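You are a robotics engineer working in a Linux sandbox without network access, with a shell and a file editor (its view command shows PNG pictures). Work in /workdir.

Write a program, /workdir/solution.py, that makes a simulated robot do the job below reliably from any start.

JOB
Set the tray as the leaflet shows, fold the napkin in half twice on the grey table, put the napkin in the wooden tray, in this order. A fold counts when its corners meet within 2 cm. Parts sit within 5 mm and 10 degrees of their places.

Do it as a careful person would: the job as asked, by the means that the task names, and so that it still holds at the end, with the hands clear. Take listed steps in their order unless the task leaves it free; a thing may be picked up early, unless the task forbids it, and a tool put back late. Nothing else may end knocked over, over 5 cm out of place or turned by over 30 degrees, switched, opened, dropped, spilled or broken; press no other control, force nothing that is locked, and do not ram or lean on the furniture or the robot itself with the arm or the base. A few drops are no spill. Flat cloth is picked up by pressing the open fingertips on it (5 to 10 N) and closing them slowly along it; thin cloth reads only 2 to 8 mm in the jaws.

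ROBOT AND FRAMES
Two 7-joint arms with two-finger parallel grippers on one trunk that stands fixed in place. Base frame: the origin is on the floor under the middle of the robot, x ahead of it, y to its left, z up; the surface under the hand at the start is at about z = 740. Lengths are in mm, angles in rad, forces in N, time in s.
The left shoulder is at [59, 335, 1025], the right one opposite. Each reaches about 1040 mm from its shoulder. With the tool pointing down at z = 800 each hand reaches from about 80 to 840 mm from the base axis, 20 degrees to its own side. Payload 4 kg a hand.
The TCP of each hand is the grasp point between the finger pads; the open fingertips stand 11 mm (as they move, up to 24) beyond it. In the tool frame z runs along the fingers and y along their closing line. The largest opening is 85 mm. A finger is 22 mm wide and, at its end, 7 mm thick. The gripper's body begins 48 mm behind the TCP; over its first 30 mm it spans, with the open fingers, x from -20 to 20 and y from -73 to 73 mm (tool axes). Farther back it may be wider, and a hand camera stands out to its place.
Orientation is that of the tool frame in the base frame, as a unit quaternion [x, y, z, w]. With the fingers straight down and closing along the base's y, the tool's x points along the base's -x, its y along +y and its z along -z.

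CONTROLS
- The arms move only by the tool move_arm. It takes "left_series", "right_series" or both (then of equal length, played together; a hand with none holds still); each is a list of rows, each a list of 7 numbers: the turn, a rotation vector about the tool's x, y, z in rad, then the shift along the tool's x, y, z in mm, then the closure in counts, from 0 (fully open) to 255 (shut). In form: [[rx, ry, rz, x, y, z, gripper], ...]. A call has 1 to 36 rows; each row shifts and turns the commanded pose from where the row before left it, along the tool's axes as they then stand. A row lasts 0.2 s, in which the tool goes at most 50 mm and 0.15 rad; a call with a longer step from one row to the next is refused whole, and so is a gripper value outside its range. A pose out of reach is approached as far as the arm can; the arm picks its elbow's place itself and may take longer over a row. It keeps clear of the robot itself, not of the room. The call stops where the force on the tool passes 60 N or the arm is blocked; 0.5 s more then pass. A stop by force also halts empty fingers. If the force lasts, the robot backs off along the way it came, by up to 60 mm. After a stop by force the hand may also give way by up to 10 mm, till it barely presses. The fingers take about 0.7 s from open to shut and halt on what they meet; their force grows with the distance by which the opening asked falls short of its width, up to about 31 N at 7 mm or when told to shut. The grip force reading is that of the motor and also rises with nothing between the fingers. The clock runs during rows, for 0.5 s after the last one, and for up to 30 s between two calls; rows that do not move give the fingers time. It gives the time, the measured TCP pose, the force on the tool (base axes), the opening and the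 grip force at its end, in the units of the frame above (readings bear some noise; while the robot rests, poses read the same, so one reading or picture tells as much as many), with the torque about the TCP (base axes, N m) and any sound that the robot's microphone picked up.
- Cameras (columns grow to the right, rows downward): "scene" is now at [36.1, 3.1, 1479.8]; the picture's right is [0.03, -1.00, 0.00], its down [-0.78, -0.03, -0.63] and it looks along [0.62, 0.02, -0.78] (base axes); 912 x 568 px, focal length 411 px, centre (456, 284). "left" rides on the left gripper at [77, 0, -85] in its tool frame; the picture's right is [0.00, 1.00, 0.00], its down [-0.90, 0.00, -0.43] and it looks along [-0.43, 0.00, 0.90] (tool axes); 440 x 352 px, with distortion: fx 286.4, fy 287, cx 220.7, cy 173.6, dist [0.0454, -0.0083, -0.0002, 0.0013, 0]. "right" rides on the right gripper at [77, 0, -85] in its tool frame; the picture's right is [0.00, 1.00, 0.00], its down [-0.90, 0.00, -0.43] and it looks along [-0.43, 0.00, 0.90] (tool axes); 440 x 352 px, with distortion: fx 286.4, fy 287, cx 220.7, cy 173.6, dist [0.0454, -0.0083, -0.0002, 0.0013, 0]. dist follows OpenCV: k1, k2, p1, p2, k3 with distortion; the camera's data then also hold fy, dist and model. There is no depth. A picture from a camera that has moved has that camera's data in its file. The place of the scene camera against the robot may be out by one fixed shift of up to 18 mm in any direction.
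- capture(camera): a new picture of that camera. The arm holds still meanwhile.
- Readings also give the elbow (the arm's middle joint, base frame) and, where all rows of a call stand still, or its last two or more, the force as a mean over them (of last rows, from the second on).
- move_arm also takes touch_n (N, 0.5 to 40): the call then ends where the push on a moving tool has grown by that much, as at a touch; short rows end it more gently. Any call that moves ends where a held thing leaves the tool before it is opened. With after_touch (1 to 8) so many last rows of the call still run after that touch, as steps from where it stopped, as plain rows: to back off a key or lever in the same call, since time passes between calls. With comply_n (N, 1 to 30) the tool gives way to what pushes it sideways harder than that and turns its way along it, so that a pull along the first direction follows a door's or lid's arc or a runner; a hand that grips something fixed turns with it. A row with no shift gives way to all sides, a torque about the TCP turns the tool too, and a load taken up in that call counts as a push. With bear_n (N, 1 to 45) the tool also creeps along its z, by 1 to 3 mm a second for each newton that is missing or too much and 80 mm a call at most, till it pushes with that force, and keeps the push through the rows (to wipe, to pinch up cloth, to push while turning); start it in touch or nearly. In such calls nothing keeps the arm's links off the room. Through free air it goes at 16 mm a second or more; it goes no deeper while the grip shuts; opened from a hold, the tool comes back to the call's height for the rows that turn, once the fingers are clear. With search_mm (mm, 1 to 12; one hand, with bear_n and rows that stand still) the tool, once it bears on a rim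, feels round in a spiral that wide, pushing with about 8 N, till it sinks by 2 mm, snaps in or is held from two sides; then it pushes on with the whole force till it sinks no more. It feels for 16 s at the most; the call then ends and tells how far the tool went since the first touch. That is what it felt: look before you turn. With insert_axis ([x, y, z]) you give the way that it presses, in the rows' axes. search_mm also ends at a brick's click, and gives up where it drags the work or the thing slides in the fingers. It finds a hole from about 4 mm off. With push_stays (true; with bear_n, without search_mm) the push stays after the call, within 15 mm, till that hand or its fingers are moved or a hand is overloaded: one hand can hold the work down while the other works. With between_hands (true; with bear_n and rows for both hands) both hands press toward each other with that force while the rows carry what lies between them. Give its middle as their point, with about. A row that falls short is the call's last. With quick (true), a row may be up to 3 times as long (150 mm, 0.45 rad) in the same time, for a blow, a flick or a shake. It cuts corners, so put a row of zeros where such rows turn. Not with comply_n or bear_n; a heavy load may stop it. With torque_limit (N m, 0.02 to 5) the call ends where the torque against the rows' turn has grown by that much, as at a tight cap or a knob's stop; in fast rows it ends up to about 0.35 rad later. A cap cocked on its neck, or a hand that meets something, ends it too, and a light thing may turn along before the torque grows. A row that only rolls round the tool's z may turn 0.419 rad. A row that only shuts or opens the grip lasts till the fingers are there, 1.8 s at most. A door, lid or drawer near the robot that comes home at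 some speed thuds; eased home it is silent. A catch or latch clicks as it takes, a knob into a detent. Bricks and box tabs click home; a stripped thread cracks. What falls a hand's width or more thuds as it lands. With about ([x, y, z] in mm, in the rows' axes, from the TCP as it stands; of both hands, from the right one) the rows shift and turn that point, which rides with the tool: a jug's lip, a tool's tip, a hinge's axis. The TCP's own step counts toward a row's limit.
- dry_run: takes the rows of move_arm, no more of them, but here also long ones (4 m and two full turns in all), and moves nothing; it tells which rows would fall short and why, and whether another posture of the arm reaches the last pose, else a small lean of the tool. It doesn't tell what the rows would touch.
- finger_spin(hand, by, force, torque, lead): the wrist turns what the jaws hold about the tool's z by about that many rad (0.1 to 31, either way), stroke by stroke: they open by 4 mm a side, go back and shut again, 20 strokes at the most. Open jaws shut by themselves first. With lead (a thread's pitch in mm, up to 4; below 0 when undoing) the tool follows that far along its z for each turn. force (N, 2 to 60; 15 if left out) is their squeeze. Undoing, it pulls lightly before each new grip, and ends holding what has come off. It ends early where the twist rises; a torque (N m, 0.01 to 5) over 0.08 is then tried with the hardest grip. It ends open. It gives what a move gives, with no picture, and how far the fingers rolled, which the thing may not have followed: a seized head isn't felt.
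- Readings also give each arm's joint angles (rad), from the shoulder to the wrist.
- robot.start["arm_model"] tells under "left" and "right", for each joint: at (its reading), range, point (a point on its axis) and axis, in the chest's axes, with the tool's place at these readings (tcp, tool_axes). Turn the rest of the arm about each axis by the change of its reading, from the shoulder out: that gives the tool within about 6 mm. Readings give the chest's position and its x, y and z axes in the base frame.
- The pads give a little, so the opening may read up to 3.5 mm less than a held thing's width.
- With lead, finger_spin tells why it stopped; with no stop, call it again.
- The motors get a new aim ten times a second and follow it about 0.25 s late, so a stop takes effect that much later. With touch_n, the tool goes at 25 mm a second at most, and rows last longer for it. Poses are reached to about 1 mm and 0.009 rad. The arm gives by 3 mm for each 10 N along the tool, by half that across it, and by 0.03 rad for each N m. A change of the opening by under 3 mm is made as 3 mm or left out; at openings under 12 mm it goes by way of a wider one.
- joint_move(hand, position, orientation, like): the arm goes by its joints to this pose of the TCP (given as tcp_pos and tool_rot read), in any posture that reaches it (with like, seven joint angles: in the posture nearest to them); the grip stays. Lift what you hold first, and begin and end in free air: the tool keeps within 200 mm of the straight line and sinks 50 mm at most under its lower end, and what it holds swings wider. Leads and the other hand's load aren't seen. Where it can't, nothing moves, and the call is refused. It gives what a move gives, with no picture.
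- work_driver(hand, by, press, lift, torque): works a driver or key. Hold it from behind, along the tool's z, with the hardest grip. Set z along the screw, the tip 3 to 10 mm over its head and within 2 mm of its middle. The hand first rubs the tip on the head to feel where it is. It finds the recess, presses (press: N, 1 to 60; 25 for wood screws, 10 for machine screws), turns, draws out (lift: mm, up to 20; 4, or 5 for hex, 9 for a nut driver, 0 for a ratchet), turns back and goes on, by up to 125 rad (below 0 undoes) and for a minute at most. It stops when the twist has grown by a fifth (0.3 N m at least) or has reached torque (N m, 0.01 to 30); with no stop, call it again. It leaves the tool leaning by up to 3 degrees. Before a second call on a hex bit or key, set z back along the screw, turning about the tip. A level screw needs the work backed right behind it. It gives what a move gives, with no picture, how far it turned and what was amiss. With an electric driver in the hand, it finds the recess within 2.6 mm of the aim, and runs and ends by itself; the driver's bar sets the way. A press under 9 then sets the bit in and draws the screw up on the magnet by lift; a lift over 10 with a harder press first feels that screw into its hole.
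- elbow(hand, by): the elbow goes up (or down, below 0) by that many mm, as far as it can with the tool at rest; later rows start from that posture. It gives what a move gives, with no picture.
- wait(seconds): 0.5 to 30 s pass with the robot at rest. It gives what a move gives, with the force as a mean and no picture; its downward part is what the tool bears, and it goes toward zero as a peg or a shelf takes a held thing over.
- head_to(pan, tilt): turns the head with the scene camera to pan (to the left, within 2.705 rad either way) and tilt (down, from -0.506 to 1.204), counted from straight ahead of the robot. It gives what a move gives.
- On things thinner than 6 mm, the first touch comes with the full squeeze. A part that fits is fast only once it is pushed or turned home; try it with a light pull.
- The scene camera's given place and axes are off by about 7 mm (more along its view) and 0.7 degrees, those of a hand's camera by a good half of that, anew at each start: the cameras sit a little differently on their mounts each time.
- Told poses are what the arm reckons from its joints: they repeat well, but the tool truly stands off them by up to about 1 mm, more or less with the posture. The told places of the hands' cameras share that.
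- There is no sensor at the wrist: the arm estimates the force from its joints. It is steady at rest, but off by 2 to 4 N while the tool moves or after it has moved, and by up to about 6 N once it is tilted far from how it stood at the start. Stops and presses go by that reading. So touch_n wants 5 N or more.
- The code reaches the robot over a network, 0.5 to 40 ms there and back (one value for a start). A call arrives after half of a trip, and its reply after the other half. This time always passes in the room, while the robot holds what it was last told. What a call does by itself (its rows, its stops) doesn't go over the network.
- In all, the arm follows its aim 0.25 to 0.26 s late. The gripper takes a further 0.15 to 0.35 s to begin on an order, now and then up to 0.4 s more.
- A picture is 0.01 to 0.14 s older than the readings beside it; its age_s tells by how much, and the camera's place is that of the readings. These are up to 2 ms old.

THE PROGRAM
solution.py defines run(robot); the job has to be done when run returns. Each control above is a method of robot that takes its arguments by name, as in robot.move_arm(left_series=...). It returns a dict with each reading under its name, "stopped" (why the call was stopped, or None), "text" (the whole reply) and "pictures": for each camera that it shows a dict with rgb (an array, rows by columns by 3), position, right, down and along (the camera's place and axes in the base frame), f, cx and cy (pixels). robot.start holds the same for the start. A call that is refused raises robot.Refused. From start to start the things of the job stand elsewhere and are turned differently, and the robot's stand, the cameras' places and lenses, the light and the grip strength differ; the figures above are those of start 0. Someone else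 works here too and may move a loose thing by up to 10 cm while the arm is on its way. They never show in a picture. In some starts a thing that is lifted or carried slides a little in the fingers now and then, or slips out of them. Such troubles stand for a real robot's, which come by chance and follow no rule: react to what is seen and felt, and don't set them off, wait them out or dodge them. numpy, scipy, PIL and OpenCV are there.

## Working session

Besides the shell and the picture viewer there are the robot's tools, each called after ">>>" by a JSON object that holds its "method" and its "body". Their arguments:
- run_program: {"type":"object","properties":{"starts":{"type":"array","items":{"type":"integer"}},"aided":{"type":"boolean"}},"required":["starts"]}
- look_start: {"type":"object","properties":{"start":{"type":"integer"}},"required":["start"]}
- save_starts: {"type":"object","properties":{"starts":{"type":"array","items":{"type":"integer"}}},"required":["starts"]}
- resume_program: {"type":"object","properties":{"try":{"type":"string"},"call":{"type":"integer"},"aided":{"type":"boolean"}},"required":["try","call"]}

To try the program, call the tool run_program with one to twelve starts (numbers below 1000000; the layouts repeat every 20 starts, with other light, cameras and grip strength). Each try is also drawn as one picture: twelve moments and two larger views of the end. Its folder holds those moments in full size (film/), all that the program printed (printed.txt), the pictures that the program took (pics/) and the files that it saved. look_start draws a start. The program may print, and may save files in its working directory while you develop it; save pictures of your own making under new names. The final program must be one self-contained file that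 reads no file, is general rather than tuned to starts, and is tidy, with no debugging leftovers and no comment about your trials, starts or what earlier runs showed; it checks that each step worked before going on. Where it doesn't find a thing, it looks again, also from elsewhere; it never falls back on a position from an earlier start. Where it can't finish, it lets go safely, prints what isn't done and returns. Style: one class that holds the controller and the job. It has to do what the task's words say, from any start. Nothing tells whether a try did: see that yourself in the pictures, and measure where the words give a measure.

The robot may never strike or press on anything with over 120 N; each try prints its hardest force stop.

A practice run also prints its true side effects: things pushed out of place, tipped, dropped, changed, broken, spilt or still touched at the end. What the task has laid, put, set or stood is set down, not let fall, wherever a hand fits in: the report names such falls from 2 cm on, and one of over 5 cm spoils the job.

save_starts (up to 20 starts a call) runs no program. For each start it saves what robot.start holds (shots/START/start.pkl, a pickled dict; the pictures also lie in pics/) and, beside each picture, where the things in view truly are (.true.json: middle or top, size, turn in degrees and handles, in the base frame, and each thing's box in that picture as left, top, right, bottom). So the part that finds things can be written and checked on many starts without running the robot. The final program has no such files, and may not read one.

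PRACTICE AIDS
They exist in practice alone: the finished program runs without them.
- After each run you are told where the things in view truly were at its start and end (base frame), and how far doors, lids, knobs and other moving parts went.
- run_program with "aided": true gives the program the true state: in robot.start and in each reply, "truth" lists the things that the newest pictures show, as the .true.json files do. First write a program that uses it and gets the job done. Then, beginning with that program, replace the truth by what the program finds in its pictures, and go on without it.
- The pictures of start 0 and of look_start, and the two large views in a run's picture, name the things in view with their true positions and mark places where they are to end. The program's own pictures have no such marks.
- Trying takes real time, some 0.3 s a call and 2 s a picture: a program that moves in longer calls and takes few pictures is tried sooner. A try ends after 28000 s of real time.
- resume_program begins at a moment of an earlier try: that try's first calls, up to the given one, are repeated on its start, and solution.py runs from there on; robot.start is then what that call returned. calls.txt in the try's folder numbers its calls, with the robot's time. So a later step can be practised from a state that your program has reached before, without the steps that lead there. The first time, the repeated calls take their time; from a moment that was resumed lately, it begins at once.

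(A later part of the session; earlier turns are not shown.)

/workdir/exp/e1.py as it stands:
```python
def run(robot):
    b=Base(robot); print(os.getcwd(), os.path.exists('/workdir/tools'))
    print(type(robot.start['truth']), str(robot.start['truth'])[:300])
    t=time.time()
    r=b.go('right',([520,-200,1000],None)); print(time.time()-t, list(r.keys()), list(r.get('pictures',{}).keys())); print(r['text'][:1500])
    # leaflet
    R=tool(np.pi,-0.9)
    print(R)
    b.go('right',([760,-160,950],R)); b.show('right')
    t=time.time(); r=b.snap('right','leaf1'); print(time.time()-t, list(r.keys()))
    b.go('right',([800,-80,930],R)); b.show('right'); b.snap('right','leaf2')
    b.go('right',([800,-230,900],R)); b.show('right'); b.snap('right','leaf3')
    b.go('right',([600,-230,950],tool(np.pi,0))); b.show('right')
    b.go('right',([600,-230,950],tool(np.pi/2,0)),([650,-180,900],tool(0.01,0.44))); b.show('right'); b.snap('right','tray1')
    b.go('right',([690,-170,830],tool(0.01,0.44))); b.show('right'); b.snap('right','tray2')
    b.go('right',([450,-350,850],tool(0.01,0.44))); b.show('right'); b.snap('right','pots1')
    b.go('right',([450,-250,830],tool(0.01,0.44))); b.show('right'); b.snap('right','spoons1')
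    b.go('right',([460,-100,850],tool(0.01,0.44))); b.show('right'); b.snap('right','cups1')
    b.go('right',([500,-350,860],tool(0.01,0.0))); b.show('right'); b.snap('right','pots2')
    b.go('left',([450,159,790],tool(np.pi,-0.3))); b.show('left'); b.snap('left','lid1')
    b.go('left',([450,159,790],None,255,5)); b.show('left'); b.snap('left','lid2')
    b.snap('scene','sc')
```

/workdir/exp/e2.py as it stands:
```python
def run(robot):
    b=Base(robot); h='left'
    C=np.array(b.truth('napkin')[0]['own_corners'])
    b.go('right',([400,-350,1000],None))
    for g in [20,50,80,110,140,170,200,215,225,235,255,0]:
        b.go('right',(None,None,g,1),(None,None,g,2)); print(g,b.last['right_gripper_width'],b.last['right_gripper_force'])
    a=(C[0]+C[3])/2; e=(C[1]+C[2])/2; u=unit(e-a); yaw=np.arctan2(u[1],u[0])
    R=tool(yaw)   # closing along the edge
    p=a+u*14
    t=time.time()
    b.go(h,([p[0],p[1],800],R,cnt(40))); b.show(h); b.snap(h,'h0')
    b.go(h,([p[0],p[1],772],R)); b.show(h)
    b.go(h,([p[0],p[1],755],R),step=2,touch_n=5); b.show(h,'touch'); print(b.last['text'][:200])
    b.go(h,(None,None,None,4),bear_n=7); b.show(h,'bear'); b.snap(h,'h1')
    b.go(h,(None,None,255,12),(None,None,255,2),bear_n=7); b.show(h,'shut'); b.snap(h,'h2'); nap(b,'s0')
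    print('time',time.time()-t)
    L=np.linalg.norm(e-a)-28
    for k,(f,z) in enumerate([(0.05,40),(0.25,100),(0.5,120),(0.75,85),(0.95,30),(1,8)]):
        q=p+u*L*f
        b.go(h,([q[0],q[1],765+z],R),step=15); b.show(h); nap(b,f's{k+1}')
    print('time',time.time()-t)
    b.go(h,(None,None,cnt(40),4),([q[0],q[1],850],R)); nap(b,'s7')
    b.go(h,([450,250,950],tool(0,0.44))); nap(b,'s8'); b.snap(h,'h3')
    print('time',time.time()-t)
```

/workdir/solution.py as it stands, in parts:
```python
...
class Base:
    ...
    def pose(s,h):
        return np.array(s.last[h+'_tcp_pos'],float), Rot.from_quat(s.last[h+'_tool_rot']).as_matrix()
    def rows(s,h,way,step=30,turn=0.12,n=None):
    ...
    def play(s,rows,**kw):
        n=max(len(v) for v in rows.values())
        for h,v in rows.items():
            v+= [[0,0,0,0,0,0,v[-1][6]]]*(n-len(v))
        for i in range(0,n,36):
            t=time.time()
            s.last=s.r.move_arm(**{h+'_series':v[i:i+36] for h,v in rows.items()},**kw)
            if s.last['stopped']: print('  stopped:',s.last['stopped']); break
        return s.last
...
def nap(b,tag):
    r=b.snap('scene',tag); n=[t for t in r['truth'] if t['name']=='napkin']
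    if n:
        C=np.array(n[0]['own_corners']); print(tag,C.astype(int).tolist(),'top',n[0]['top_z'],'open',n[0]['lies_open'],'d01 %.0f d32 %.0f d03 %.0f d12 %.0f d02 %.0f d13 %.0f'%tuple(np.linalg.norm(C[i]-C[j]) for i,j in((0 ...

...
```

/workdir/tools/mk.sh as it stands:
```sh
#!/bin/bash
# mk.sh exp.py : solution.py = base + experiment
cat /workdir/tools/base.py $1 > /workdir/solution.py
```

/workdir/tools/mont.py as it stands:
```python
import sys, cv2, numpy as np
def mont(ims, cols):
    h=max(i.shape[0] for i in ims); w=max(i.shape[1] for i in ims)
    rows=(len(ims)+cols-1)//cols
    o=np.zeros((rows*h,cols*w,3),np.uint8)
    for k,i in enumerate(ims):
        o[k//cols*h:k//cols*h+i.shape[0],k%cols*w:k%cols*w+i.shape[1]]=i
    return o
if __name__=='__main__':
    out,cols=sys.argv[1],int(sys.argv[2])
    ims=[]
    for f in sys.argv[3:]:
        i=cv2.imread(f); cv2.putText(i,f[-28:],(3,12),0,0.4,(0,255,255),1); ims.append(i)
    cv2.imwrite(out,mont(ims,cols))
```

View /workdir/view/a.png

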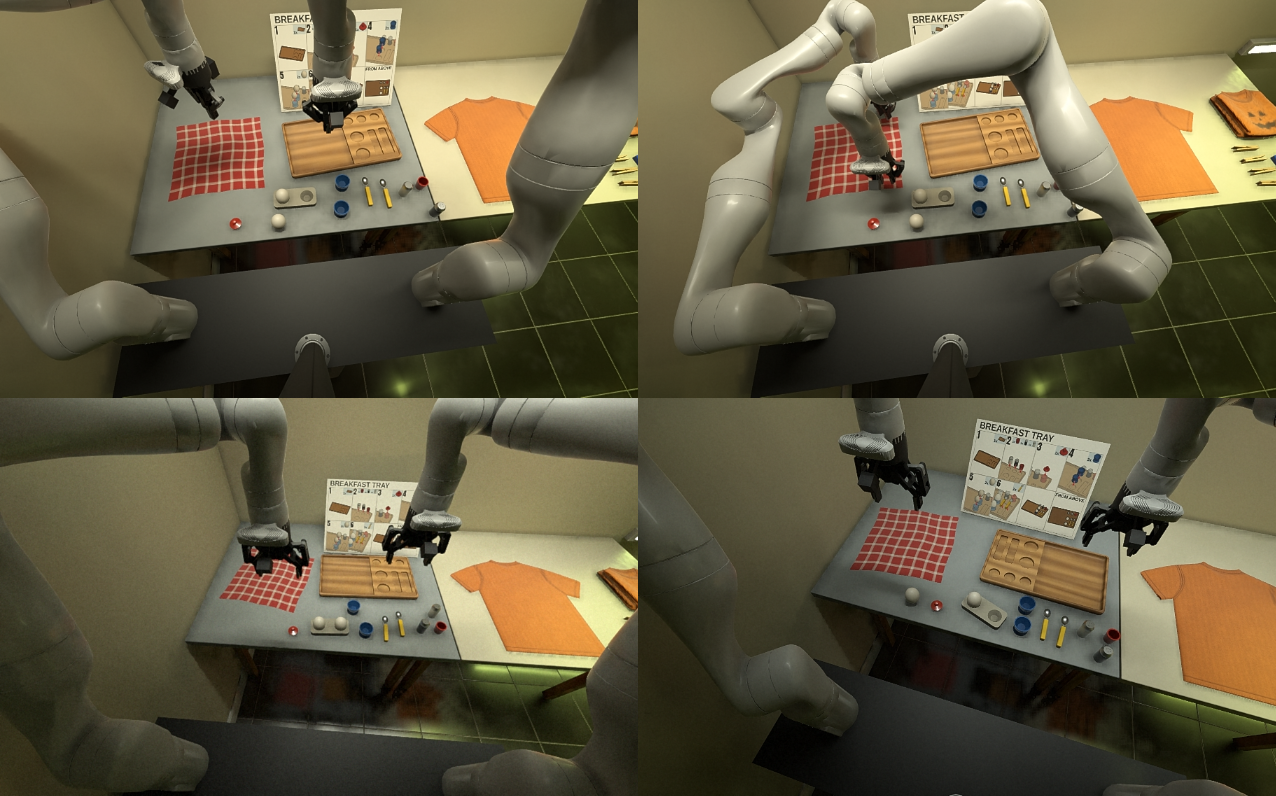

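```bash
cd /workdir; cat > tools/base.py <<'E'
import time, pickle, os
import numpy as np, cv2
from scipy.spatial.transform import Rotation as Rot
Z=np.array([0,0,1.0]); HS=('left','right')
SH={'left':np.array([59,335,1025.]),'right':np.array([59,-335,1025.])}
START=int(os.getcwd().split('start')[-1].split('_')[0]) if 'start' in os.getcwd() else 0
VAR=START//20
def log(*a):
    with open('log.txt','a') as f: print(*a,file=f)
def unit(v): v=np.array(v,float); return v/np.linalg.norm(v)
def head(v): return np.arctan2(v[1],v[0])
def wrap(a): return (a+np.pi)%(2*np.pi)-np.pi
def cnt(w): return float(np.clip(3*(85-w),0,255))
def tip(w): return 11+np.sqrt(56.8**2-(37-(85-w)/2)**2)-43
def tool(yaw, lean=0.0, side=0.0):
    c,s=np.cos(yaw),np.sin(yaw)
    return np.array([[c,s,0],[s,-c,0],[0,0,-1.0]])@Rot.from_rotvec([side,lean,0]).as_matrix()
def angles(R):
    up=R.T@-Z; ax=np.cross(up,Z); n=np.linalg.norm(ax)
    rv=ax/n*np.arctan2(n,up[2]) if n>1e-9 else np.zeros(3)
    R0=R@Rot.from_rotvec(-rv).as_matrix()
    return np.array([head(R0[:,0]),rv[1],rv[0]])
def lean_to(R,d,a):
    return Rot.from_rotvec(unit(np.cross(Z,[d[0],d[1],0]))*a).as_matrix()@R
def reachable(h,p,R,lim=722):
    """lean R toward the shoulder just as far as needed"""
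    for a in np.arange(0,1.0,0.02):
        R1=lean_to(R,SH[h]-p,a)
        if np.linalg.norm(p-309*R1[:,2]-SH[h])<lim: break
    return R1
class Halt(Exception): pass
class Base:
    def __init__(s, robot):
        s.r=robot; s.last=robot.start; s.grip={}
        for h in HS:
            w=s.last[h+'_gripper_width']; s.grip[h]=255 if s.last[h+'_gripper_force']>10 else cnt(w)
    def pose(s,h):
        return np.array(s.last[h+'_tcp_pos'],float), Rot.from_quat(s.last[h+'_tool_rot']).as_matrix()
    def state(s,h,p,R,g):
        a=angles(R); psi=head(p-SH[h]); a[0]=psi+wrap(a[0]-psi)
        return np.array([*p,*a,g])
    def move(s,step=25,turn=0.12,**kw):
        ways={h:kw.pop(h) for h in HS if h in kw}; st={}
        for h,way in ways.items():
            p,R=s.pose(h); g=s.grip[h]; st[h]=[s.state(h,p,R,g)]
            for w in way:
                w=list(w)+[None]*3
                p=p if w[0] is None else np.array(w[0],float); R=R if w[1] is None else w[1]; g=g if w[2] is None else w[2]
                st[h].append(s.state(h,p,R,g))
            s.grip[h]=g
        rows={h:[] for h in ways}
        for i in range(len(next(iter(ways.values())))):
            k=1
            for h in ways:
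                d=st[h][i+1]-st[h][i]; w=ways[h][i]
                k=max(k,int(np.ceil(max(np.linalg.norm(d[:3])/step,np.linalg.norm(d[3:6])/turn))),w[3] if len(w)>3 else 1)
            for h in ways:
                S=np.linspace(st[h][i],st[h][i+1],k+1)
                for a,b in zip(S,S[1:]):
                    Ra,Rb=tool(*a[3:6]),tool(*b[3:6])
                    rows[h].append([float(v) for v in (*Rot.from_matrix(Ra.T@Rb).as_rotvec(),*(Ra.T@(b[:3]-a[:3])),b[6])])
        n=len(next(iter(rows.values())))
        for i in range(0,n,36):
            s.last=s.r.move_arm(**{h+'_series':v[i:i+36] for h,v in rows.items()},**kw)
            if s.last['stopped']:
                log('  stopped:',s.last['stopped'][:150])
                if 'touch_n' not in kw: s.show('halt'); raise Halt()
                break
        for h in ways:
            e=np.linalg.norm(s.pose(h)[0]-st[h][-1][:3])
            if e>4 and not kw: log('  SHORT',h,round(e),s.last['text'].split('clock')[0][:300])
        return s.last
    def go(s,h,*way,**kw): return s.move(**{h:way},**kw)
    def show(s,tag='',hs=HS,q=False):
        L=s.last
        log(tag,'t',L['clock'],*[f"{h[0]} {np.round(L[h+'_tcp_pos']).astype(int).tolist()} Fz{L[h+'_force'][2]} w{L[h+'_gripper_width']} ey{L[h+'_elbow'][1]:.0f}"+(f" q{np.round(L[h+'_joint angles'],1).tolist()}" if q else '') for h in hs])
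    def snap(s,cam,tag):
        r=s.r.capture(camera=cam); pic=r['pictures'][cam]
        pickle.dump(dict(pic=pic,last={k:v for k,v in s.last.items() if k!='pictures'},truth=r.get('truth')),open(tag+'.pkl','wb'))
        cv2.imwrite(tag+'.png',pic['rgb'][:,:,::-1])
        return r
    def truth(s,name,r=None):
        return [t for t in (r or s.r.start)['truth'] if t['name']==name]
def nap(b,tag,cam='scene',quiet=False):
    r=b.snap(cam,tag); n=[t for t in r['truth'] if t['name']=='napkin']
    if n:
        C=np.array(n[0]['own_corners'])
        if not quiet: log(tag,str(C.astype(int).tolist()).replace(' ',''),'top',n[0]['top_z'],'open',n[0]['lies_open'],*['d%d%d %.0f'%(i,j,np.linalg.norm(C[i]-C[j])) for i,j in((0,1),(3,2),(0,3),(1,2),(0,2),(1,3)) if np.linalg.norm(C[i]-C[j])<70])
        return C
def run(robot):
    t=time.time()
    try: main(Base(robot))
    except Halt: pass
    log('real',round(time.time()-t))
E
cat > tools/sheet.py <<'E'
import sys,glob,os; sys.path.insert(0,'/workdir/tools')
from mont import mont
import cv2, numpy as np
# sheet.py cols scale "x0,y0,x1,y1" "names" run[:start]...
cols=int(sys.argv[1]); sc=float(sys.argv[2]); x0,y0,x1,y1=map(int,sys.argv[3].split(',')); ims=[]
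if os.path.exists('/workdir/view/a.png'): os.remove('/workdir/view/a.png')
for r in sys.argv[5:]:
    r,_,st=r.partition(':')
    for d in sorted(glob.glob('/workdir/runs/%03d_start%s'%(int(r),st or '*')),key=lambda d:int(d.split('start')[-1].split('_')[0])):
        for n in sys.argv[4].split():
            for f in sorted(glob.glob(f'{d}/{n}.png')) or [None]:
                if f is None: ims.append(np.zeros((5,5,3),np.uint8)); continue
                i=cv2.imread(f)
                if i.shape[1]==912: i=i[y0:y1,x0:x1]
                i=cv2.resize(i,(int(440*sc),int(440*sc*i.shape[0]/i.shape[1])),interpolation=cv2.INTER_CUBIC if 440*sc>i.shape[1] else cv2.INTER_AREA); cv2.putText(i,f'{d.split("start")[-1]} {os.path.basename(f)[:-4]}',(3,14),0,0.5,(0,255,255),1); ims.append(i)
cv2.imwrite('/workdir/view/a.png',mont(ims,cols))
E
cat > tools/logs.sh <<'E'
#!/bin/bash
# logs.sh run [grep]
for d in $(ls -dv /workdir/runs/$(printf %03d $1)_*); do echo "== ${d##*/}"; grep -E "${2:-.}" $d/log.txt | cut -c1-${3:-220}; done
E
chmod +x tools/logs.sh
cat > exp/e3.py <<'E'

def main(b):
    C=np.array(b.truth('napkin')[0]['own_corners']); C[:,2]=740
    u=unit(C[0]+C[3]-C[1]-C[2]); v=unit(C[2]+C[3]-C[0]-C[1])
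    w,a,bb,ang=[(30,5,10,0),(20,14,10,0),(30,8,8,np.pi/4),(24,8,16,np.pi/2),(24,0,8,0),(14,9,6,0)][VAR%6]
    G={'right':C[1]+u*a+v*bb,'left':C[2]+u*a-v*bb}
    R={'right':tool(head(-v)-ang),'left':tool(head(v)+ang)}
    z=tip(w)
    b.move(left=[([600,208,950],tool(0)),(G['left']+Z*90,R['left'],cnt(w)),(G['left']+Z*(z+5),)],right=[([450,-100,950],),(G['right']+Z*90,R['right'],cnt(w)),(G['right']+Z*(z+5),)]); b.show('',q=True)
    al=lambda *w,**kw: b.move(left=w,right=w,**kw)
    al((None,None,None,6),bear_n=7); b.show('bear')
    al((None,None,255,8),(None,None,255,2),bear_n=7); b.show('shut'); b.snap('left','h0'); nap(b,'s0',quiet=True)
    def mv(pts,**kw):
        return b.move(**{h:[(G[h]+u*s+Z*(24+z),reachable(h,G[h]+u*s+Z*(24+z),R[h])) for s,z in pts] for h in HS},**kw)
    mv([(0,15),(-20,60),(-20,130)],step=15); b.show('pull'); C1=nap(b,'s1'); b.snap('left','h1')
    L=((C1[0]+C1[3])/2-(C[1]+C[2])/2)@u
    end=L-10
    mv([(end-140,132)],step=15); nap(b,'s2',quiet=True)
    mv([(end-15,22),(end,8)],step=15); b.show('end',q=True); nap(b,'s3'); b.snap('left','h2')
    al((None,None,cnt(25),4)); nap(b,'s4'); b.snap('left','h3')
    mv([(end,60)],step=15)
    b.move(left=[([560,330,900],),([530,330,900],tool(0,0.44),0)],right=[([400,100,950],),([400,-100,950],)]); nap(b,'s5'); b.snap('left','h4')
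E
tools/mk.sh exp/e3.py
```

```text
(no output)
```

>>> {"method": "run_program", "body": {"starts": [4,24,44,64,84,104], "aided": true}}

```text
start 4: the program ran to its end; ended at 20 s after 7 calls; force stops 0; side effects: none; picture: runs/005_start4/film.png
truly, at the start (base frame, mm): breakfast tray middle [572.0, -165.0, 751.0], turned -84.0 degrees; egg cup middle [310.0, -127.0, 758.0], turned 23.0 degrees; boiled egg middle [369.0, 46.0, 772.0], turned 89.0 degrees; egg cup middle [399.0, -145.0, 758.0], turned 91.0 degrees; boiled egg middle [289.0, 62.0, 768.0], turned -154.0 degrees; egg spoon middle [369.0, -223.0, 748.0], turned -90.0 degrees; egg spoon middle [355.0, -280.0, 748.0], turned -89.0 degrees; salt pot middle [351.0, -337.0, 768.0], turned 45.0 degrees; pepper pot middle [273.0, -414.0, 768.0], turned 68.0 degrees; mustard pot middle [371.0, -397.0, 757.0], turned 17.0 degrees; mustard lid middle [305.0, 192.0, 754.0], turned 4.0 degrees; napkin middle [570.0, 256.0, 740.0], its own corners [[405.0, 405.0, 741.0], [421.0, 103.0, 741.0], [725.0, 113.0, 741.0], [709.0, 415.0, 741.0]], 100% lying open; grey table top [597.0, 34.0, 740.0], turned 90.0 degrees; wooden tray top [564.0, -86.0, 748.0], turned -84.0 degrees; pulp holder middle [368.0, 9.0, 749.0], turned 89.0 degrees; breakfast leaflet middle [828.0, -180.0, 873.0], turned -91.0 degrees
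truly, at the end (base frame, mm): breakfast tray middle [572.0, -165.0, 751.0], turned -84.0 degrees; egg cup middle [310.0, -127.0, 758.0], turned 23.0 degrees; boiled egg middle [369.0, 46.0, 772.0], turned 89.0 degrees; egg cup middle [399.0, -145.0, 758.0], turned 91.0 degrees; boiled egg middle [289.0, 62.0, 768.0], turned -154.0 degrees; egg spoon middle [369.0, -223.0, 748.0], turned -90.0 degrees; egg spoon middle [355.0, -280.0, 748.0], turned -89.0 degrees; salt pot middle [351.0, -337.0, 768.0], turned 45.0 degrees; pepper pot middle [273.0, -414.0, 768.0], turned 68.0 degrees; mustard pot middle [371.0, -397.0, 757.0], turned 17.0 degrees; mustard lid middle [305.0, 192.0, 754.0], turned 4.0 degrees; napkin middle [574.0, 247.0, 740.0], its own corners [[414.0, 400.0, 741.0], [424.0, 99.0, 741.0], [724.0, 100.0, 741.0], [718.0, 401.0, 741.0]], 100% lying open; grey table top [597.0, 34.0, 740.0], turned 90.0 degrees; wooden tray top [564.0, -86.0, 748.0], turned -84.0 degrees; pulp holder middle [368.0, 9.0, 749.0], turned 89.0 degrees; breakfast leaflet middle [828.0, -180.0, 873.0], turned -91.0 degrees

start 24: the program ran to its end; ended at 34 s after 18 calls; force stops 0; side effects: none; picture: runs/005_start24/film.png
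truly, at the start (base frame, mm): breakfast tray middle [572.0, -165.0, 751.0], turned -84.0 degrees; egg cup middle [310.0, -127.0, 758.0], turned 23.0 degrees; boiled egg middle [369.0, 46.0, 772.0], turned 89.0 degrees; egg cup middle [399.0, -145.0, 758.0], turned 91.0 degrees; boiled egg middle [289.0, 62.0, 768.0], turned -154.0 degrees; egg spoon middle [369.0, -223.0, 748.0], turned -90.0 degrees; egg spoon middle [355.0, -280.0, 748.0], turned -89.0 degrees; salt pot middle [351.0, -337.0, 768.0], turned 45.0 degrees; pepper pot middle [273.0, -414.0, 768.0], turned 68.0 degrees; mustard pot middle [370.0, -398.0, 757.0], turned 17.0 degrees; mustard lid middle [305.0, 192.0, 754.0], turned 4.0 degrees; napkin middle [570.0, 256.0, 740.0], its own corners [[405.0, 405.0, 741.0], [421.0, 103.0, 741.0], [725.0, 113.0, 741.0], [709.0, 415.0, 741.0]], 100% lying open; grey table top [597.0, 33.0, 740.0], turned 90.0 degrees; wooden tray top [564.0, -86.0, 748.0], turned -84.0 degrees; pulp holder middle [368.0, 9.0, 749.0], turned 89.0 degrees
truly, at the end (base frame, mm): breakfast tray middle [572.0, -165.0, 751.0], turned -84.0 degrees; egg cup middle [310.0, -127.0, 758.0], turned 23.0 degrees; boiled egg middle [369.0, 46.0, 772.0], turned 89.0 degrees; boiled egg middle [289.0, 62.0, 768.0], turned -154.0 degrees; mustard pot middle [370.0, -398.0, 757.0], turned 17.0 degrees; mustard lid middle [305.0, 192.0, 754.0], turned 4.0 degrees; napkin middle [571.0, 253.0, 740.0], its own corners [[408.0, 402.0, 741.0], [423.0, 103.0, 741.0], [724.0, 112.0, 741.0], [712.0, 410.0, 741.0]], 100% lying open; pulp holder middle [368.0, 9.0, 749.0], turned 89.0 degrees

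start 44: the program ran to its end; ended at 35 s after 21 calls; force stops 0; side effects: none; picture: runs/005_start44/film.png
truly, at the start (base frame, mm): breakfast tray middle [572.0, -165.0, 751.0], turned -84.0 degrees; egg cup middle [310.0, -127.0, 758.0], turned 23.0 degrees; boiled egg middle [369.0, 46.0, 772.0], turned 89.0 degrees; egg cup middle [399.0, -145.0, 758.0], turned 91.0 degrees; boiled egg middle [289.0, 62.0, 768.0], turned -154.0 degrees; egg spoon middle [369.0, -223.0, 748.0], turned -90.0 degrees; egg spoon middle [355.0, -280.0, 748.0], turned -89.0 degrees; salt pot middle [351.0, -337.0, 768.0], turned 45.0 degrees; pepper pot middle [273.0, -414.0, 768.0], turned 68.0 degrees; mustard pot middle [371.0, -397.0, 757.0], turned 17.0 degrees; mustard lid middle [305.0, 192.0, 754.0], turned 4.0 degrees; napkin middle [570.0, 256.0, 740.0], its own corners [[405.0, 405.0, 741.0], [421.0, 103.0, 741.0], [725.0, 113.0, 741.0], [709.0, 415.0, 741.0]], 100% lying open; grey table top [597.0, 34.0, 740.0], turned 90.0 degrees; wooden tray top [564.0, -86.0, 748.0], turned -84.0 degrees; pulp holder middle [368.0, 9.0, 749.0], turned 89.0 degrees
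truly, at the end (base frame, mm): breakfast tray middle [572.0, -165.0, 751.0], turned -84.0 degrees; egg cup middle [310.0, -127.0, 758.0], turned 23.0 degrees; boiled egg middle [369.0, 46.0, 772.0], turned 89.0 degrees; egg cup middle [399.0, -145.0, 758.0], turned 91.0 degrees; boiled egg middle [289.0, 62.0, 768.0], turned -154.0 degrees; egg spoon middle [369.0, -223.0, 748.0], turned -90.0 degrees; egg spoon middle [355.0, -280.0, 748.0], turned -89.0 degrees; salt pot middle [351.0, -337.0, 768.0], turned 45.0 degrees; pepper pot middle [273.0, -414.0, 768.0], turned 68.0 degrees; mustard pot middle [371.0, -397.0, 757.0], turned 17.0 degrees; mustard lid middle [305.0, 192.0, 754.0], turned 4.0 degrees; napkin middle [505.0, 248.0, 744.0], its own corners [[348.0, 346.0, 741.0], [411.0, 333.0, 758.0], [555.0, 104.0, 741.0], [652.0, 342.0, 741.0]], 60% lying open; grey table top [597.0, 34.0, 740.0], turned 90.0 degrees; wooden tray top [564.0, -86.0, 748.0], turned -84.0 degrees; pulp holder middle [368.0, 9.0, 749.0], turned 89.0 degrees; breakfast leaflet middle [828.0, -180.0, 873.0], turned -91.0 degrees

start 64: the program ran to its end; ended at 36 s after 21 calls; force stops 0; side effects: none; picture: runs/005_start64/film.png
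truly, at the start (base frame, mm): breakfast tray middle [572.0, -165.0, 751.0], turned -84.0 degrees; egg cup middle [310.0, -127.0, 758.0], turned 23.0 degrees; boiled egg middle [369.0, 46.0, 772.0], turned 89.0 degrees; egg cup middle [399.0, -145.0, 758.0], turned 91.0 degrees; boiled egg middle [289.0, 62.0, 768.0], turned -154.0 degrees; egg spoon middle [369.0, -223.0, 748.0], turned -90.0 degrees; egg spoon middle [355.0, -280.0, 748.0], turned -89.0 degrees; salt pot middle [351.0, -337.0, 768.0], turned 45.0 degrees; pepper pot middle [273.0, -414.0, 768.0], turned 68.0 degrees; mustard pot middle [370.0, -398.0, 757.0], turned 17.0 degrees; mustard lid middle [305.0, 192.0, 754.0], turned 4.0 degrees; napkin middle [570.0, 256.0, 740.0], its own corners [[405.0, 405.0, 741.0], [421.0, 103.0, 741.0], [725.0, 113.0, 741.0], [709.0, 415.0, 741.0]], 100% lying open; grey table top [597.0, 33.0, 740.0], turned 90.0 degrees; wooden tray top [564.0, -86.0, 748.0], turned -84.0 degrees; pulp holder middle [368.0, 9.0, 749.0], turned 89.0 degrees; breakfast leaflet middle [828.0, -180.0, 873.0], turned -91.0 degrees
truly, at the end (base frame, mm): breakfast tray middle [572.0, -165.0, 751.0], turned -84.0 degrees; egg cup middle [310.0, -127.0, 758.0], turned 23.0 degrees; boiled egg middle [369.0, 46.0, 772.0], turned 89.0 degrees; egg cup middle [399.0, -145.0, 758.0], turned 91.0 degrees; boiled egg middle [289.0, 62.0, 768.0], turned -154.0 degrees; egg spoon middle [369.0, -223.0, 748.0], turned -90.0 degrees; egg spoon middle [355.0, -280.0, 748.0], turned -89.0 degrees; salt pot middle [351.0, -337.0, 768.0], turned 45.0 degrees; pepper pot middle [273.0, -414.0, 768.0], turned 68.0 degrees; mustard pot middle [370.0, -398.0, 757.0], turned 17.0 degrees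; mustard lid middle [305.0, 192.0, 754.0], turned 4.0 degrees; napkin middle [573.0, 253.0, 740.0], its own corners [[409.0, 402.0, 741.0], [428.0, 103.0, 741.0], [723.0, 113.0, 741.0], [712.0, 411.0, 741.0]], 100% lying open; grey table top [597.0, 33.0, 740.0], turned 90.0 degrees; wooden tray top [564.0, -86.0, 748.0], turned -84.0 degrees; pulp holder middle [368.0, 9.0, 749.0], turned 89.0 degrees; breakfast leaflet middle [828.0, -180.0, 873.0], turned -91.0 degrees

start 84: the program ran to its end; ended at 42 s after 21 calls; force stops 0; side effects: none; picture: runs/005_start84/film.png
truly, at the start (base frame, mm): breakfast tray middle [572.0, -165.0, 751.0], turned -84.0 degrees; egg cup middle [310.0, -127.0, 758.0], turned 23.0 degrees; boiled egg middle [369.0, 46.0, 772.0], turned 89.0 degrees; egg cup middle [399.0, -145.0, 758.0], turned 91.0 degrees; boiled egg middle [289.0, 62.0, 768.0], turned -154.0 degrees; egg spoon middle [369.0, -223.0, 748.0], turned -90.0 degrees; egg spoon middle [355.0, -280.0, 748.0], turned -89.0 degrees; salt pot middle [351.0, -337.0, 768.0], turned 45.0 degrees; pepper pot middle [273.0, -414.0, 768.0], turned 68.0 degrees; mustard pot middle [371.0, -397.0, 757.0], turned 17.0 degrees; mustard lid middle [305.0, 192.0, 754.0], turned 4.0 degrees; napkin middle [570.0, 256.0, 740.0], its own corners [[405.0, 405.0, 741.0], [421.0, 103.0, 741.0], [725.0, 113.0, 741.0], [709.0, 415.0, 741.0]], 100% lying open; grey table top [597.0, 34.0, 740.0], turned 90.0 degrees; wooden tray top [564.0, -86.0, 748.0], turned -84.0 degrees; pulp holder middle [368.0, 9.0, 749.0], turned 89.0 degrees
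truly, at the end (base frame, mm): breakfast tray middle [572.0, -165.0, 751.0], turned -84.0 degrees; egg cup middle [310.0, -127.0, 758.0], turned 23.0 degrees; boiled egg middle [369.0, 46.0, 772.0], turned 89.0 degrees; egg cup middle [399.0, -145.0, 758.0], turned 91.0 degrees; boiled egg middle [289.0, 62.0, 768.0], turned -154.0 degrees; egg spoon middle [369.0, -223.0, 748.0], turned -90.0 degrees; egg spoon middle [355.0, -280.0, 748.0], turned -89.0 degrees; salt pot middle [351.0, -337.0, 768.0], turned 45.0 degrees; pepper pot middle [273.0, -414.0, 768.0], turned 68.0 degrees; mustard pot middle [371.0, -397.0, 757.0], turned 17.0 degrees; mustard lid middle [305.0, 192.0, 754.0], turned 4.0 degrees; napkin middle [572.0, 249.0, 740.0], its own corners [[410.0, 400.0, 741.0], [422.0, 98.0, 741.0], [725.0, 104.0, 741.0], [714.0, 406.0, 741.0]], 100% lying open; grey table top [597.0, 34.0, 740.0], turned 90.0 degrees; wooden tray top [564.0, -86.0, 748.0], turned -84.0 degrees; pulp holder middle [368.0, 9.0, 749.0], turned 89.0 degrees; breakfast leaflet middle [828.0, -180.0, 873.0], turned -91.0 degrees

start 104: the program ran to its end; ended at 49 s after 19 calls; force stops 0; side effects: none; picture: runs/005_start104/film.png
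truly, at the start (base frame, mm): breakfast tray middle [572.0, -165.0, 751.0], turned -84.0 degrees; egg cup middle [310.0, -127.0, 758.0], turned 23.0 degrees; boiled egg middle [369.0, 46.0, 772.0], turned 89.0 degrees; egg cup middle [399.0, -145.0, 758.0], turned 91.0 degrees; boiled egg middle [289.0, 62.0, 768.0], turned -154.0 degrees; egg spoon middle [369.0, -223.0, 748.0], turned -90.0 degrees; egg spoon middle [355.0, -280.0, 748.0], turned -89.0 degrees; salt pot middle [351.0, -337.0, 768.0], turned 45.0 degrees; pepper pot middle [273.0, -414.0, 768.0], turned 68.0 degrees; mustard pot middle [370.0, -398.0, 757.0], turned 17.0 degrees; mustard lid middle [305.0, 192.0, 754.0], turned 4.0 degrees; napkin middle [570.0, 256.0, 740.0], its own corners [[405.0, 405.0, 741.0], [421.0, 103.0, 741.0], [725.0, 113.0, 741.0], [709.0, 415.0, 741.0]], 100% lying open; grey table top [597.0, 33.0, 740.0], turned 90.0 degrees; wooden tray top [564.0, -86.0, 748.0], turned -84.0 degrees; pulp holder middle [368.0, 9.0, 749.0], turned 89.0 degrees; breakfast leaflet middle [828.0, -180.0, 873.0], turned -91.0 degrees
truly, at the end (base frame, mm): breakfast tray middle [572.0, -165.0, 751.0], turned -84.0 degrees; egg cup middle [310.0, -127.0, 758.0], turned 23.0 degrees; boiled egg middle [369.0, 46.0, 772.0], turned 89.0 degrees; egg cup middle [399.0, -145.0, 758.0], turned 91.0 degrees; boiled egg middle [289.0, 62.0, 768.0], turned -154.0 degrees; egg spoon middle [369.0, -223.0, 748.0], turned -90.0 degrees; mustard lid middle [305.0, 192.0, 754.0], turned 4.0 degrees; napkin middle [572.0, 250.0, 740.0], its own corners [[411.0, 402.0, 741.0], [422.0, 101.0, 741.0], [724.0, 105.0, 741.0], [715.0, 405.0, 741.0]], 100% lying open; grey table top [597.0, 33.0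, 740.0], turned 90.0 degrees; wooden tray top [564.0, -86.0, 748.0], turned -84.0 degrees; pulp holder middle [368.0, 9.0, 749.0], turned 89.0 degrees
```

```bash
cd /workdir; tools/logs.sh 5 'stopped|SHORT|halt|shut|s1|s3|s5|real'; python3 tools/sheet.py 6 0.65 190,150,465,370 "h0 h1 s3 h2 h3 h4" 5
```

```text
== 005_start4
shut t 19.0 l [717, 118, 764] Fz7.7 w0.0 ey210 r [431, 110, 765] Fz5.7 w0.0 ey-157
  stopped: stopped in row 3 (right hand): the held thing left the tool; the commanded pose is now the measured one
halt t 20.1 l [713, 110, 790] Fz-1.4 w0.0 ey207 r [430, 100, 791] Fz-4.2 w0.0 ey-171
real 43
== 005_start24
shut t 20.4 l [715, 126, 765] Fz6.6 w1.9 ey209 r [432, 117, 765] Fz6.6 w0.0 ey-138
  SHORT left 6 
s1 [[408,402,741],[423,103,741],[724,112,741],[712,410,741]] top 742.0 open 1.0
  SHORT left 12 
s3 [[408,402,741],[423,103,741],[724,112,741],[712,410,741]] top 742.0 open 1.0
  stopped: stopped in row 3 (left hand): the arm was blocked (upper arm on something outside); the commanded pose is now the measured one
halt t 33.9 l [699, 401, 787] Fz0.2 w24.8 ey435 r [414, 408, 792] Fz-1.2 w24.4 ey14
real 69
== 005_start44
shut t 19.3 l [717, 120, 765] Fz6.3 w0.0 ey216 r [433, 113, 765] Fz8.0 w1.5 ey-120
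  SHORT left 5 
s1 [[347,327,741],[430,89,867],[671,48,741],[651,346,741]] top 876.0 open 0.91
s3 [[348,346,741],[420,334,748],[555,104,741],[652,342,741]] top 766.0 open 0.6
s5 [[348,346,741],[411,333,758],[555,104,741],[652,342,741]] top 765.0 open 0.6 d01 67
real 89
== 005_start64
shut t 15.5 l [709, 120, 765] Fz6.2 w0.0 ey207 r [439, 113, 765] Fz7.4 w0.0 ey-107
  SHORT left 5 
  SHORT right 6 
s1 [[409,402,741],[428,103,741],[723,113,741],[712,411,741]] top 742.0 open 1.0
  SHORT left 4 
s3 [[409,402,741],[428,103,741],[723,113,741],[712,411,741]] top 742.0 open 1.0
  SHORT left 11 
  SHORT left 11 
s5 [[409,402,741],[428,103,741],[723,113,741],[712,411,741]] top 742.0 open 1.0
real 61
== 005_start84
shut t 23.6 l [719, 112, 765] Fz6.0 w1.6 ey218 r [429, 104, 765] Fz8.1 w1.6 ey-143
  SHORT left 6 
  SHORT right 7 
s1 [[410,400,741],[422,98,741],[725,104,741],[714,406,741]] top 742.0 open 1.0
s3 [[410,400,741],[422,98,741],[725,104,741],[714,406,741]] top 742.0 open 1.0
s5 [[410,400,741],[422,98,741],[725,104,741],[714,406,741]] top 742.0 open 1.0
real 85
== 005_start104
shut t 33.6 l [720, 122, 765] Fz6.5 w0.8 ey214 r [427, 114, 765] Fz6.4 w1.6 ey-144
  SHORT left 5 
  SHORT right 4 
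s1 [[411,402,741],[422,101,741],[724,105,741],[715,405,741]] top 742.0 open 1.0
  SHORT left 6 
s3 [[411,402,741],[422,101,741],[724,105,741],[715,405,741]] top 742.0 open 1.0
  SHORT left 5 
  stopped: stopped in row 4 (left hand): the arm was blocked; the commanded pose is now the measured one
halt t 48.7 l [683, 396, 830] Fz0.3 w25.0 ey436 r [411, 358, 842] Fz-0.6 w25.0 ey-32
real 105
```

View /workdir/view/a.png

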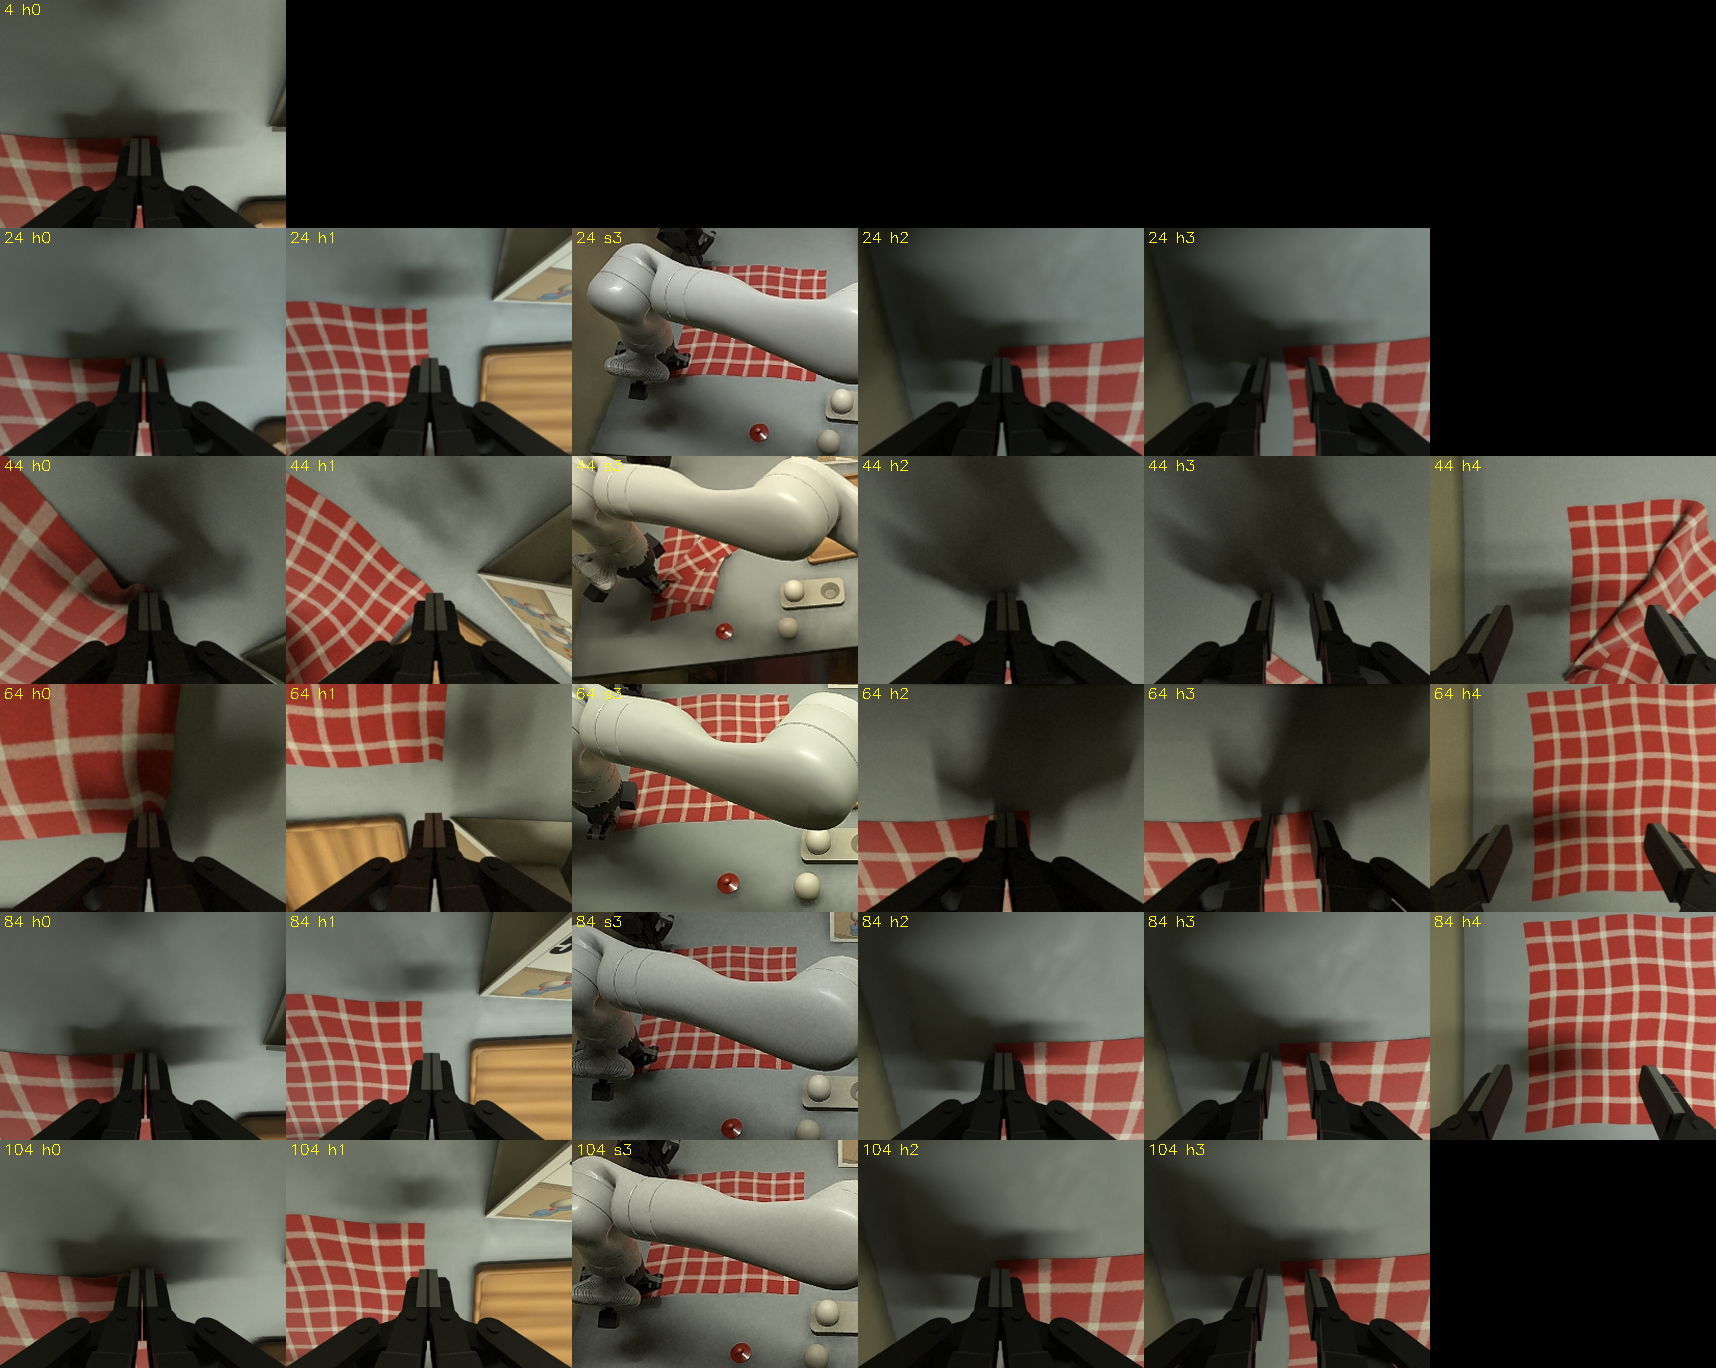

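```bash
cd /workdir; cat >> tools/base.py <<'E'
def pinch(b,hs,w,f=7,dw=4):
    al=lambda *w,**kw: b.move(**{h:w for h in hs},**kw)
    al((None,None,None,5),bear_n=f)
    ws=list(np.arange(w-dw,12.5,-dw))
    al(*[(None,None,cnt(x),1) for x in ws],(None,None,255,1),(None,None,255,2),bear_n=f)
E
cat > exp/e4.py <<'E'

SETS=[[(30,17,10,0,7),(40,22,10,0,7),(50,27,10,0,7),(24,14,10,0,7),(30,17,10,0,10),(30,17,10,0,5)],
      [(40,14,10,0,7),(50,15,10,0,7),(60,15,10,0,7),(40,8,10,0,7),(40,14,10,0,10),(30,10,10,0,10)],
      [(40,15,15,45,7),(50,20,20,45,7),(60,15,15,45,7),(30,10,18,90,7),(40,10,23,90,7),(30,14,14,45,7)]]
def main(b):
    b.move(left=[([600,208,950],tool(0))],right=[([450,-100,950],)])
    for k,(w,a,bb,ang,f) in enumerate(SETS[VAR%3]):
        C=nap(b,'c',quiet=True); C[:,2]=740; ang=np.radians(ang)
        u=unit(C[0]+C[3]-C[1]-C[2]); v=unit(C[2]+C[3]-C[0]-C[1])
        G={'right':C[1]+u*a+v*bb,'left':C[2]+u*a-v*bb}
        R={'right':tool(head(-v)-ang),'left':tool(head(v)+ang)}
        z=tip(w)
        b.move(**{h:[(G[h]+Z*80,R[h],None),(None,None,cnt(w),1),(G[h]+Z*(z+4),),(None,None,None,1)] for h in HS})
        t=b.last['clock']; pinch(b,HS,w,f); ws=[b.last[h+'_gripper_width'] for h in HS]; t=b.last['clock']-t
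        try: b.move(**{h:[(G[h]+Z*75+u*15,)] for h in HS},step=12)
        except Halt: pass
        C1=nap(b,'c','left',quiet=True); b.snap('left',f'l{k}'); b.snap('right',f'r{k}')
        rel=[np.round([(C1[i]-b.pose(h)[0])@x for x in (u,s*v,Z)]).astype(int).tolist() for h,i,s in(('left',2,-1),('right',1,1))]
        log((w,a,bb,round(np.degrees(ang)),f),'t%.1f'%t,ws,[b.last[h+'_gripper_width'] for h in HS],rel)
        b.move(**{h:[(G[h]+Z*30-u*5,),(None,None,cnt(40),1),(G[h]+Z*100,)] for h in HS},step=15)
E
tools/mk.sh exp/e4.py
```

```text
(no output)
```

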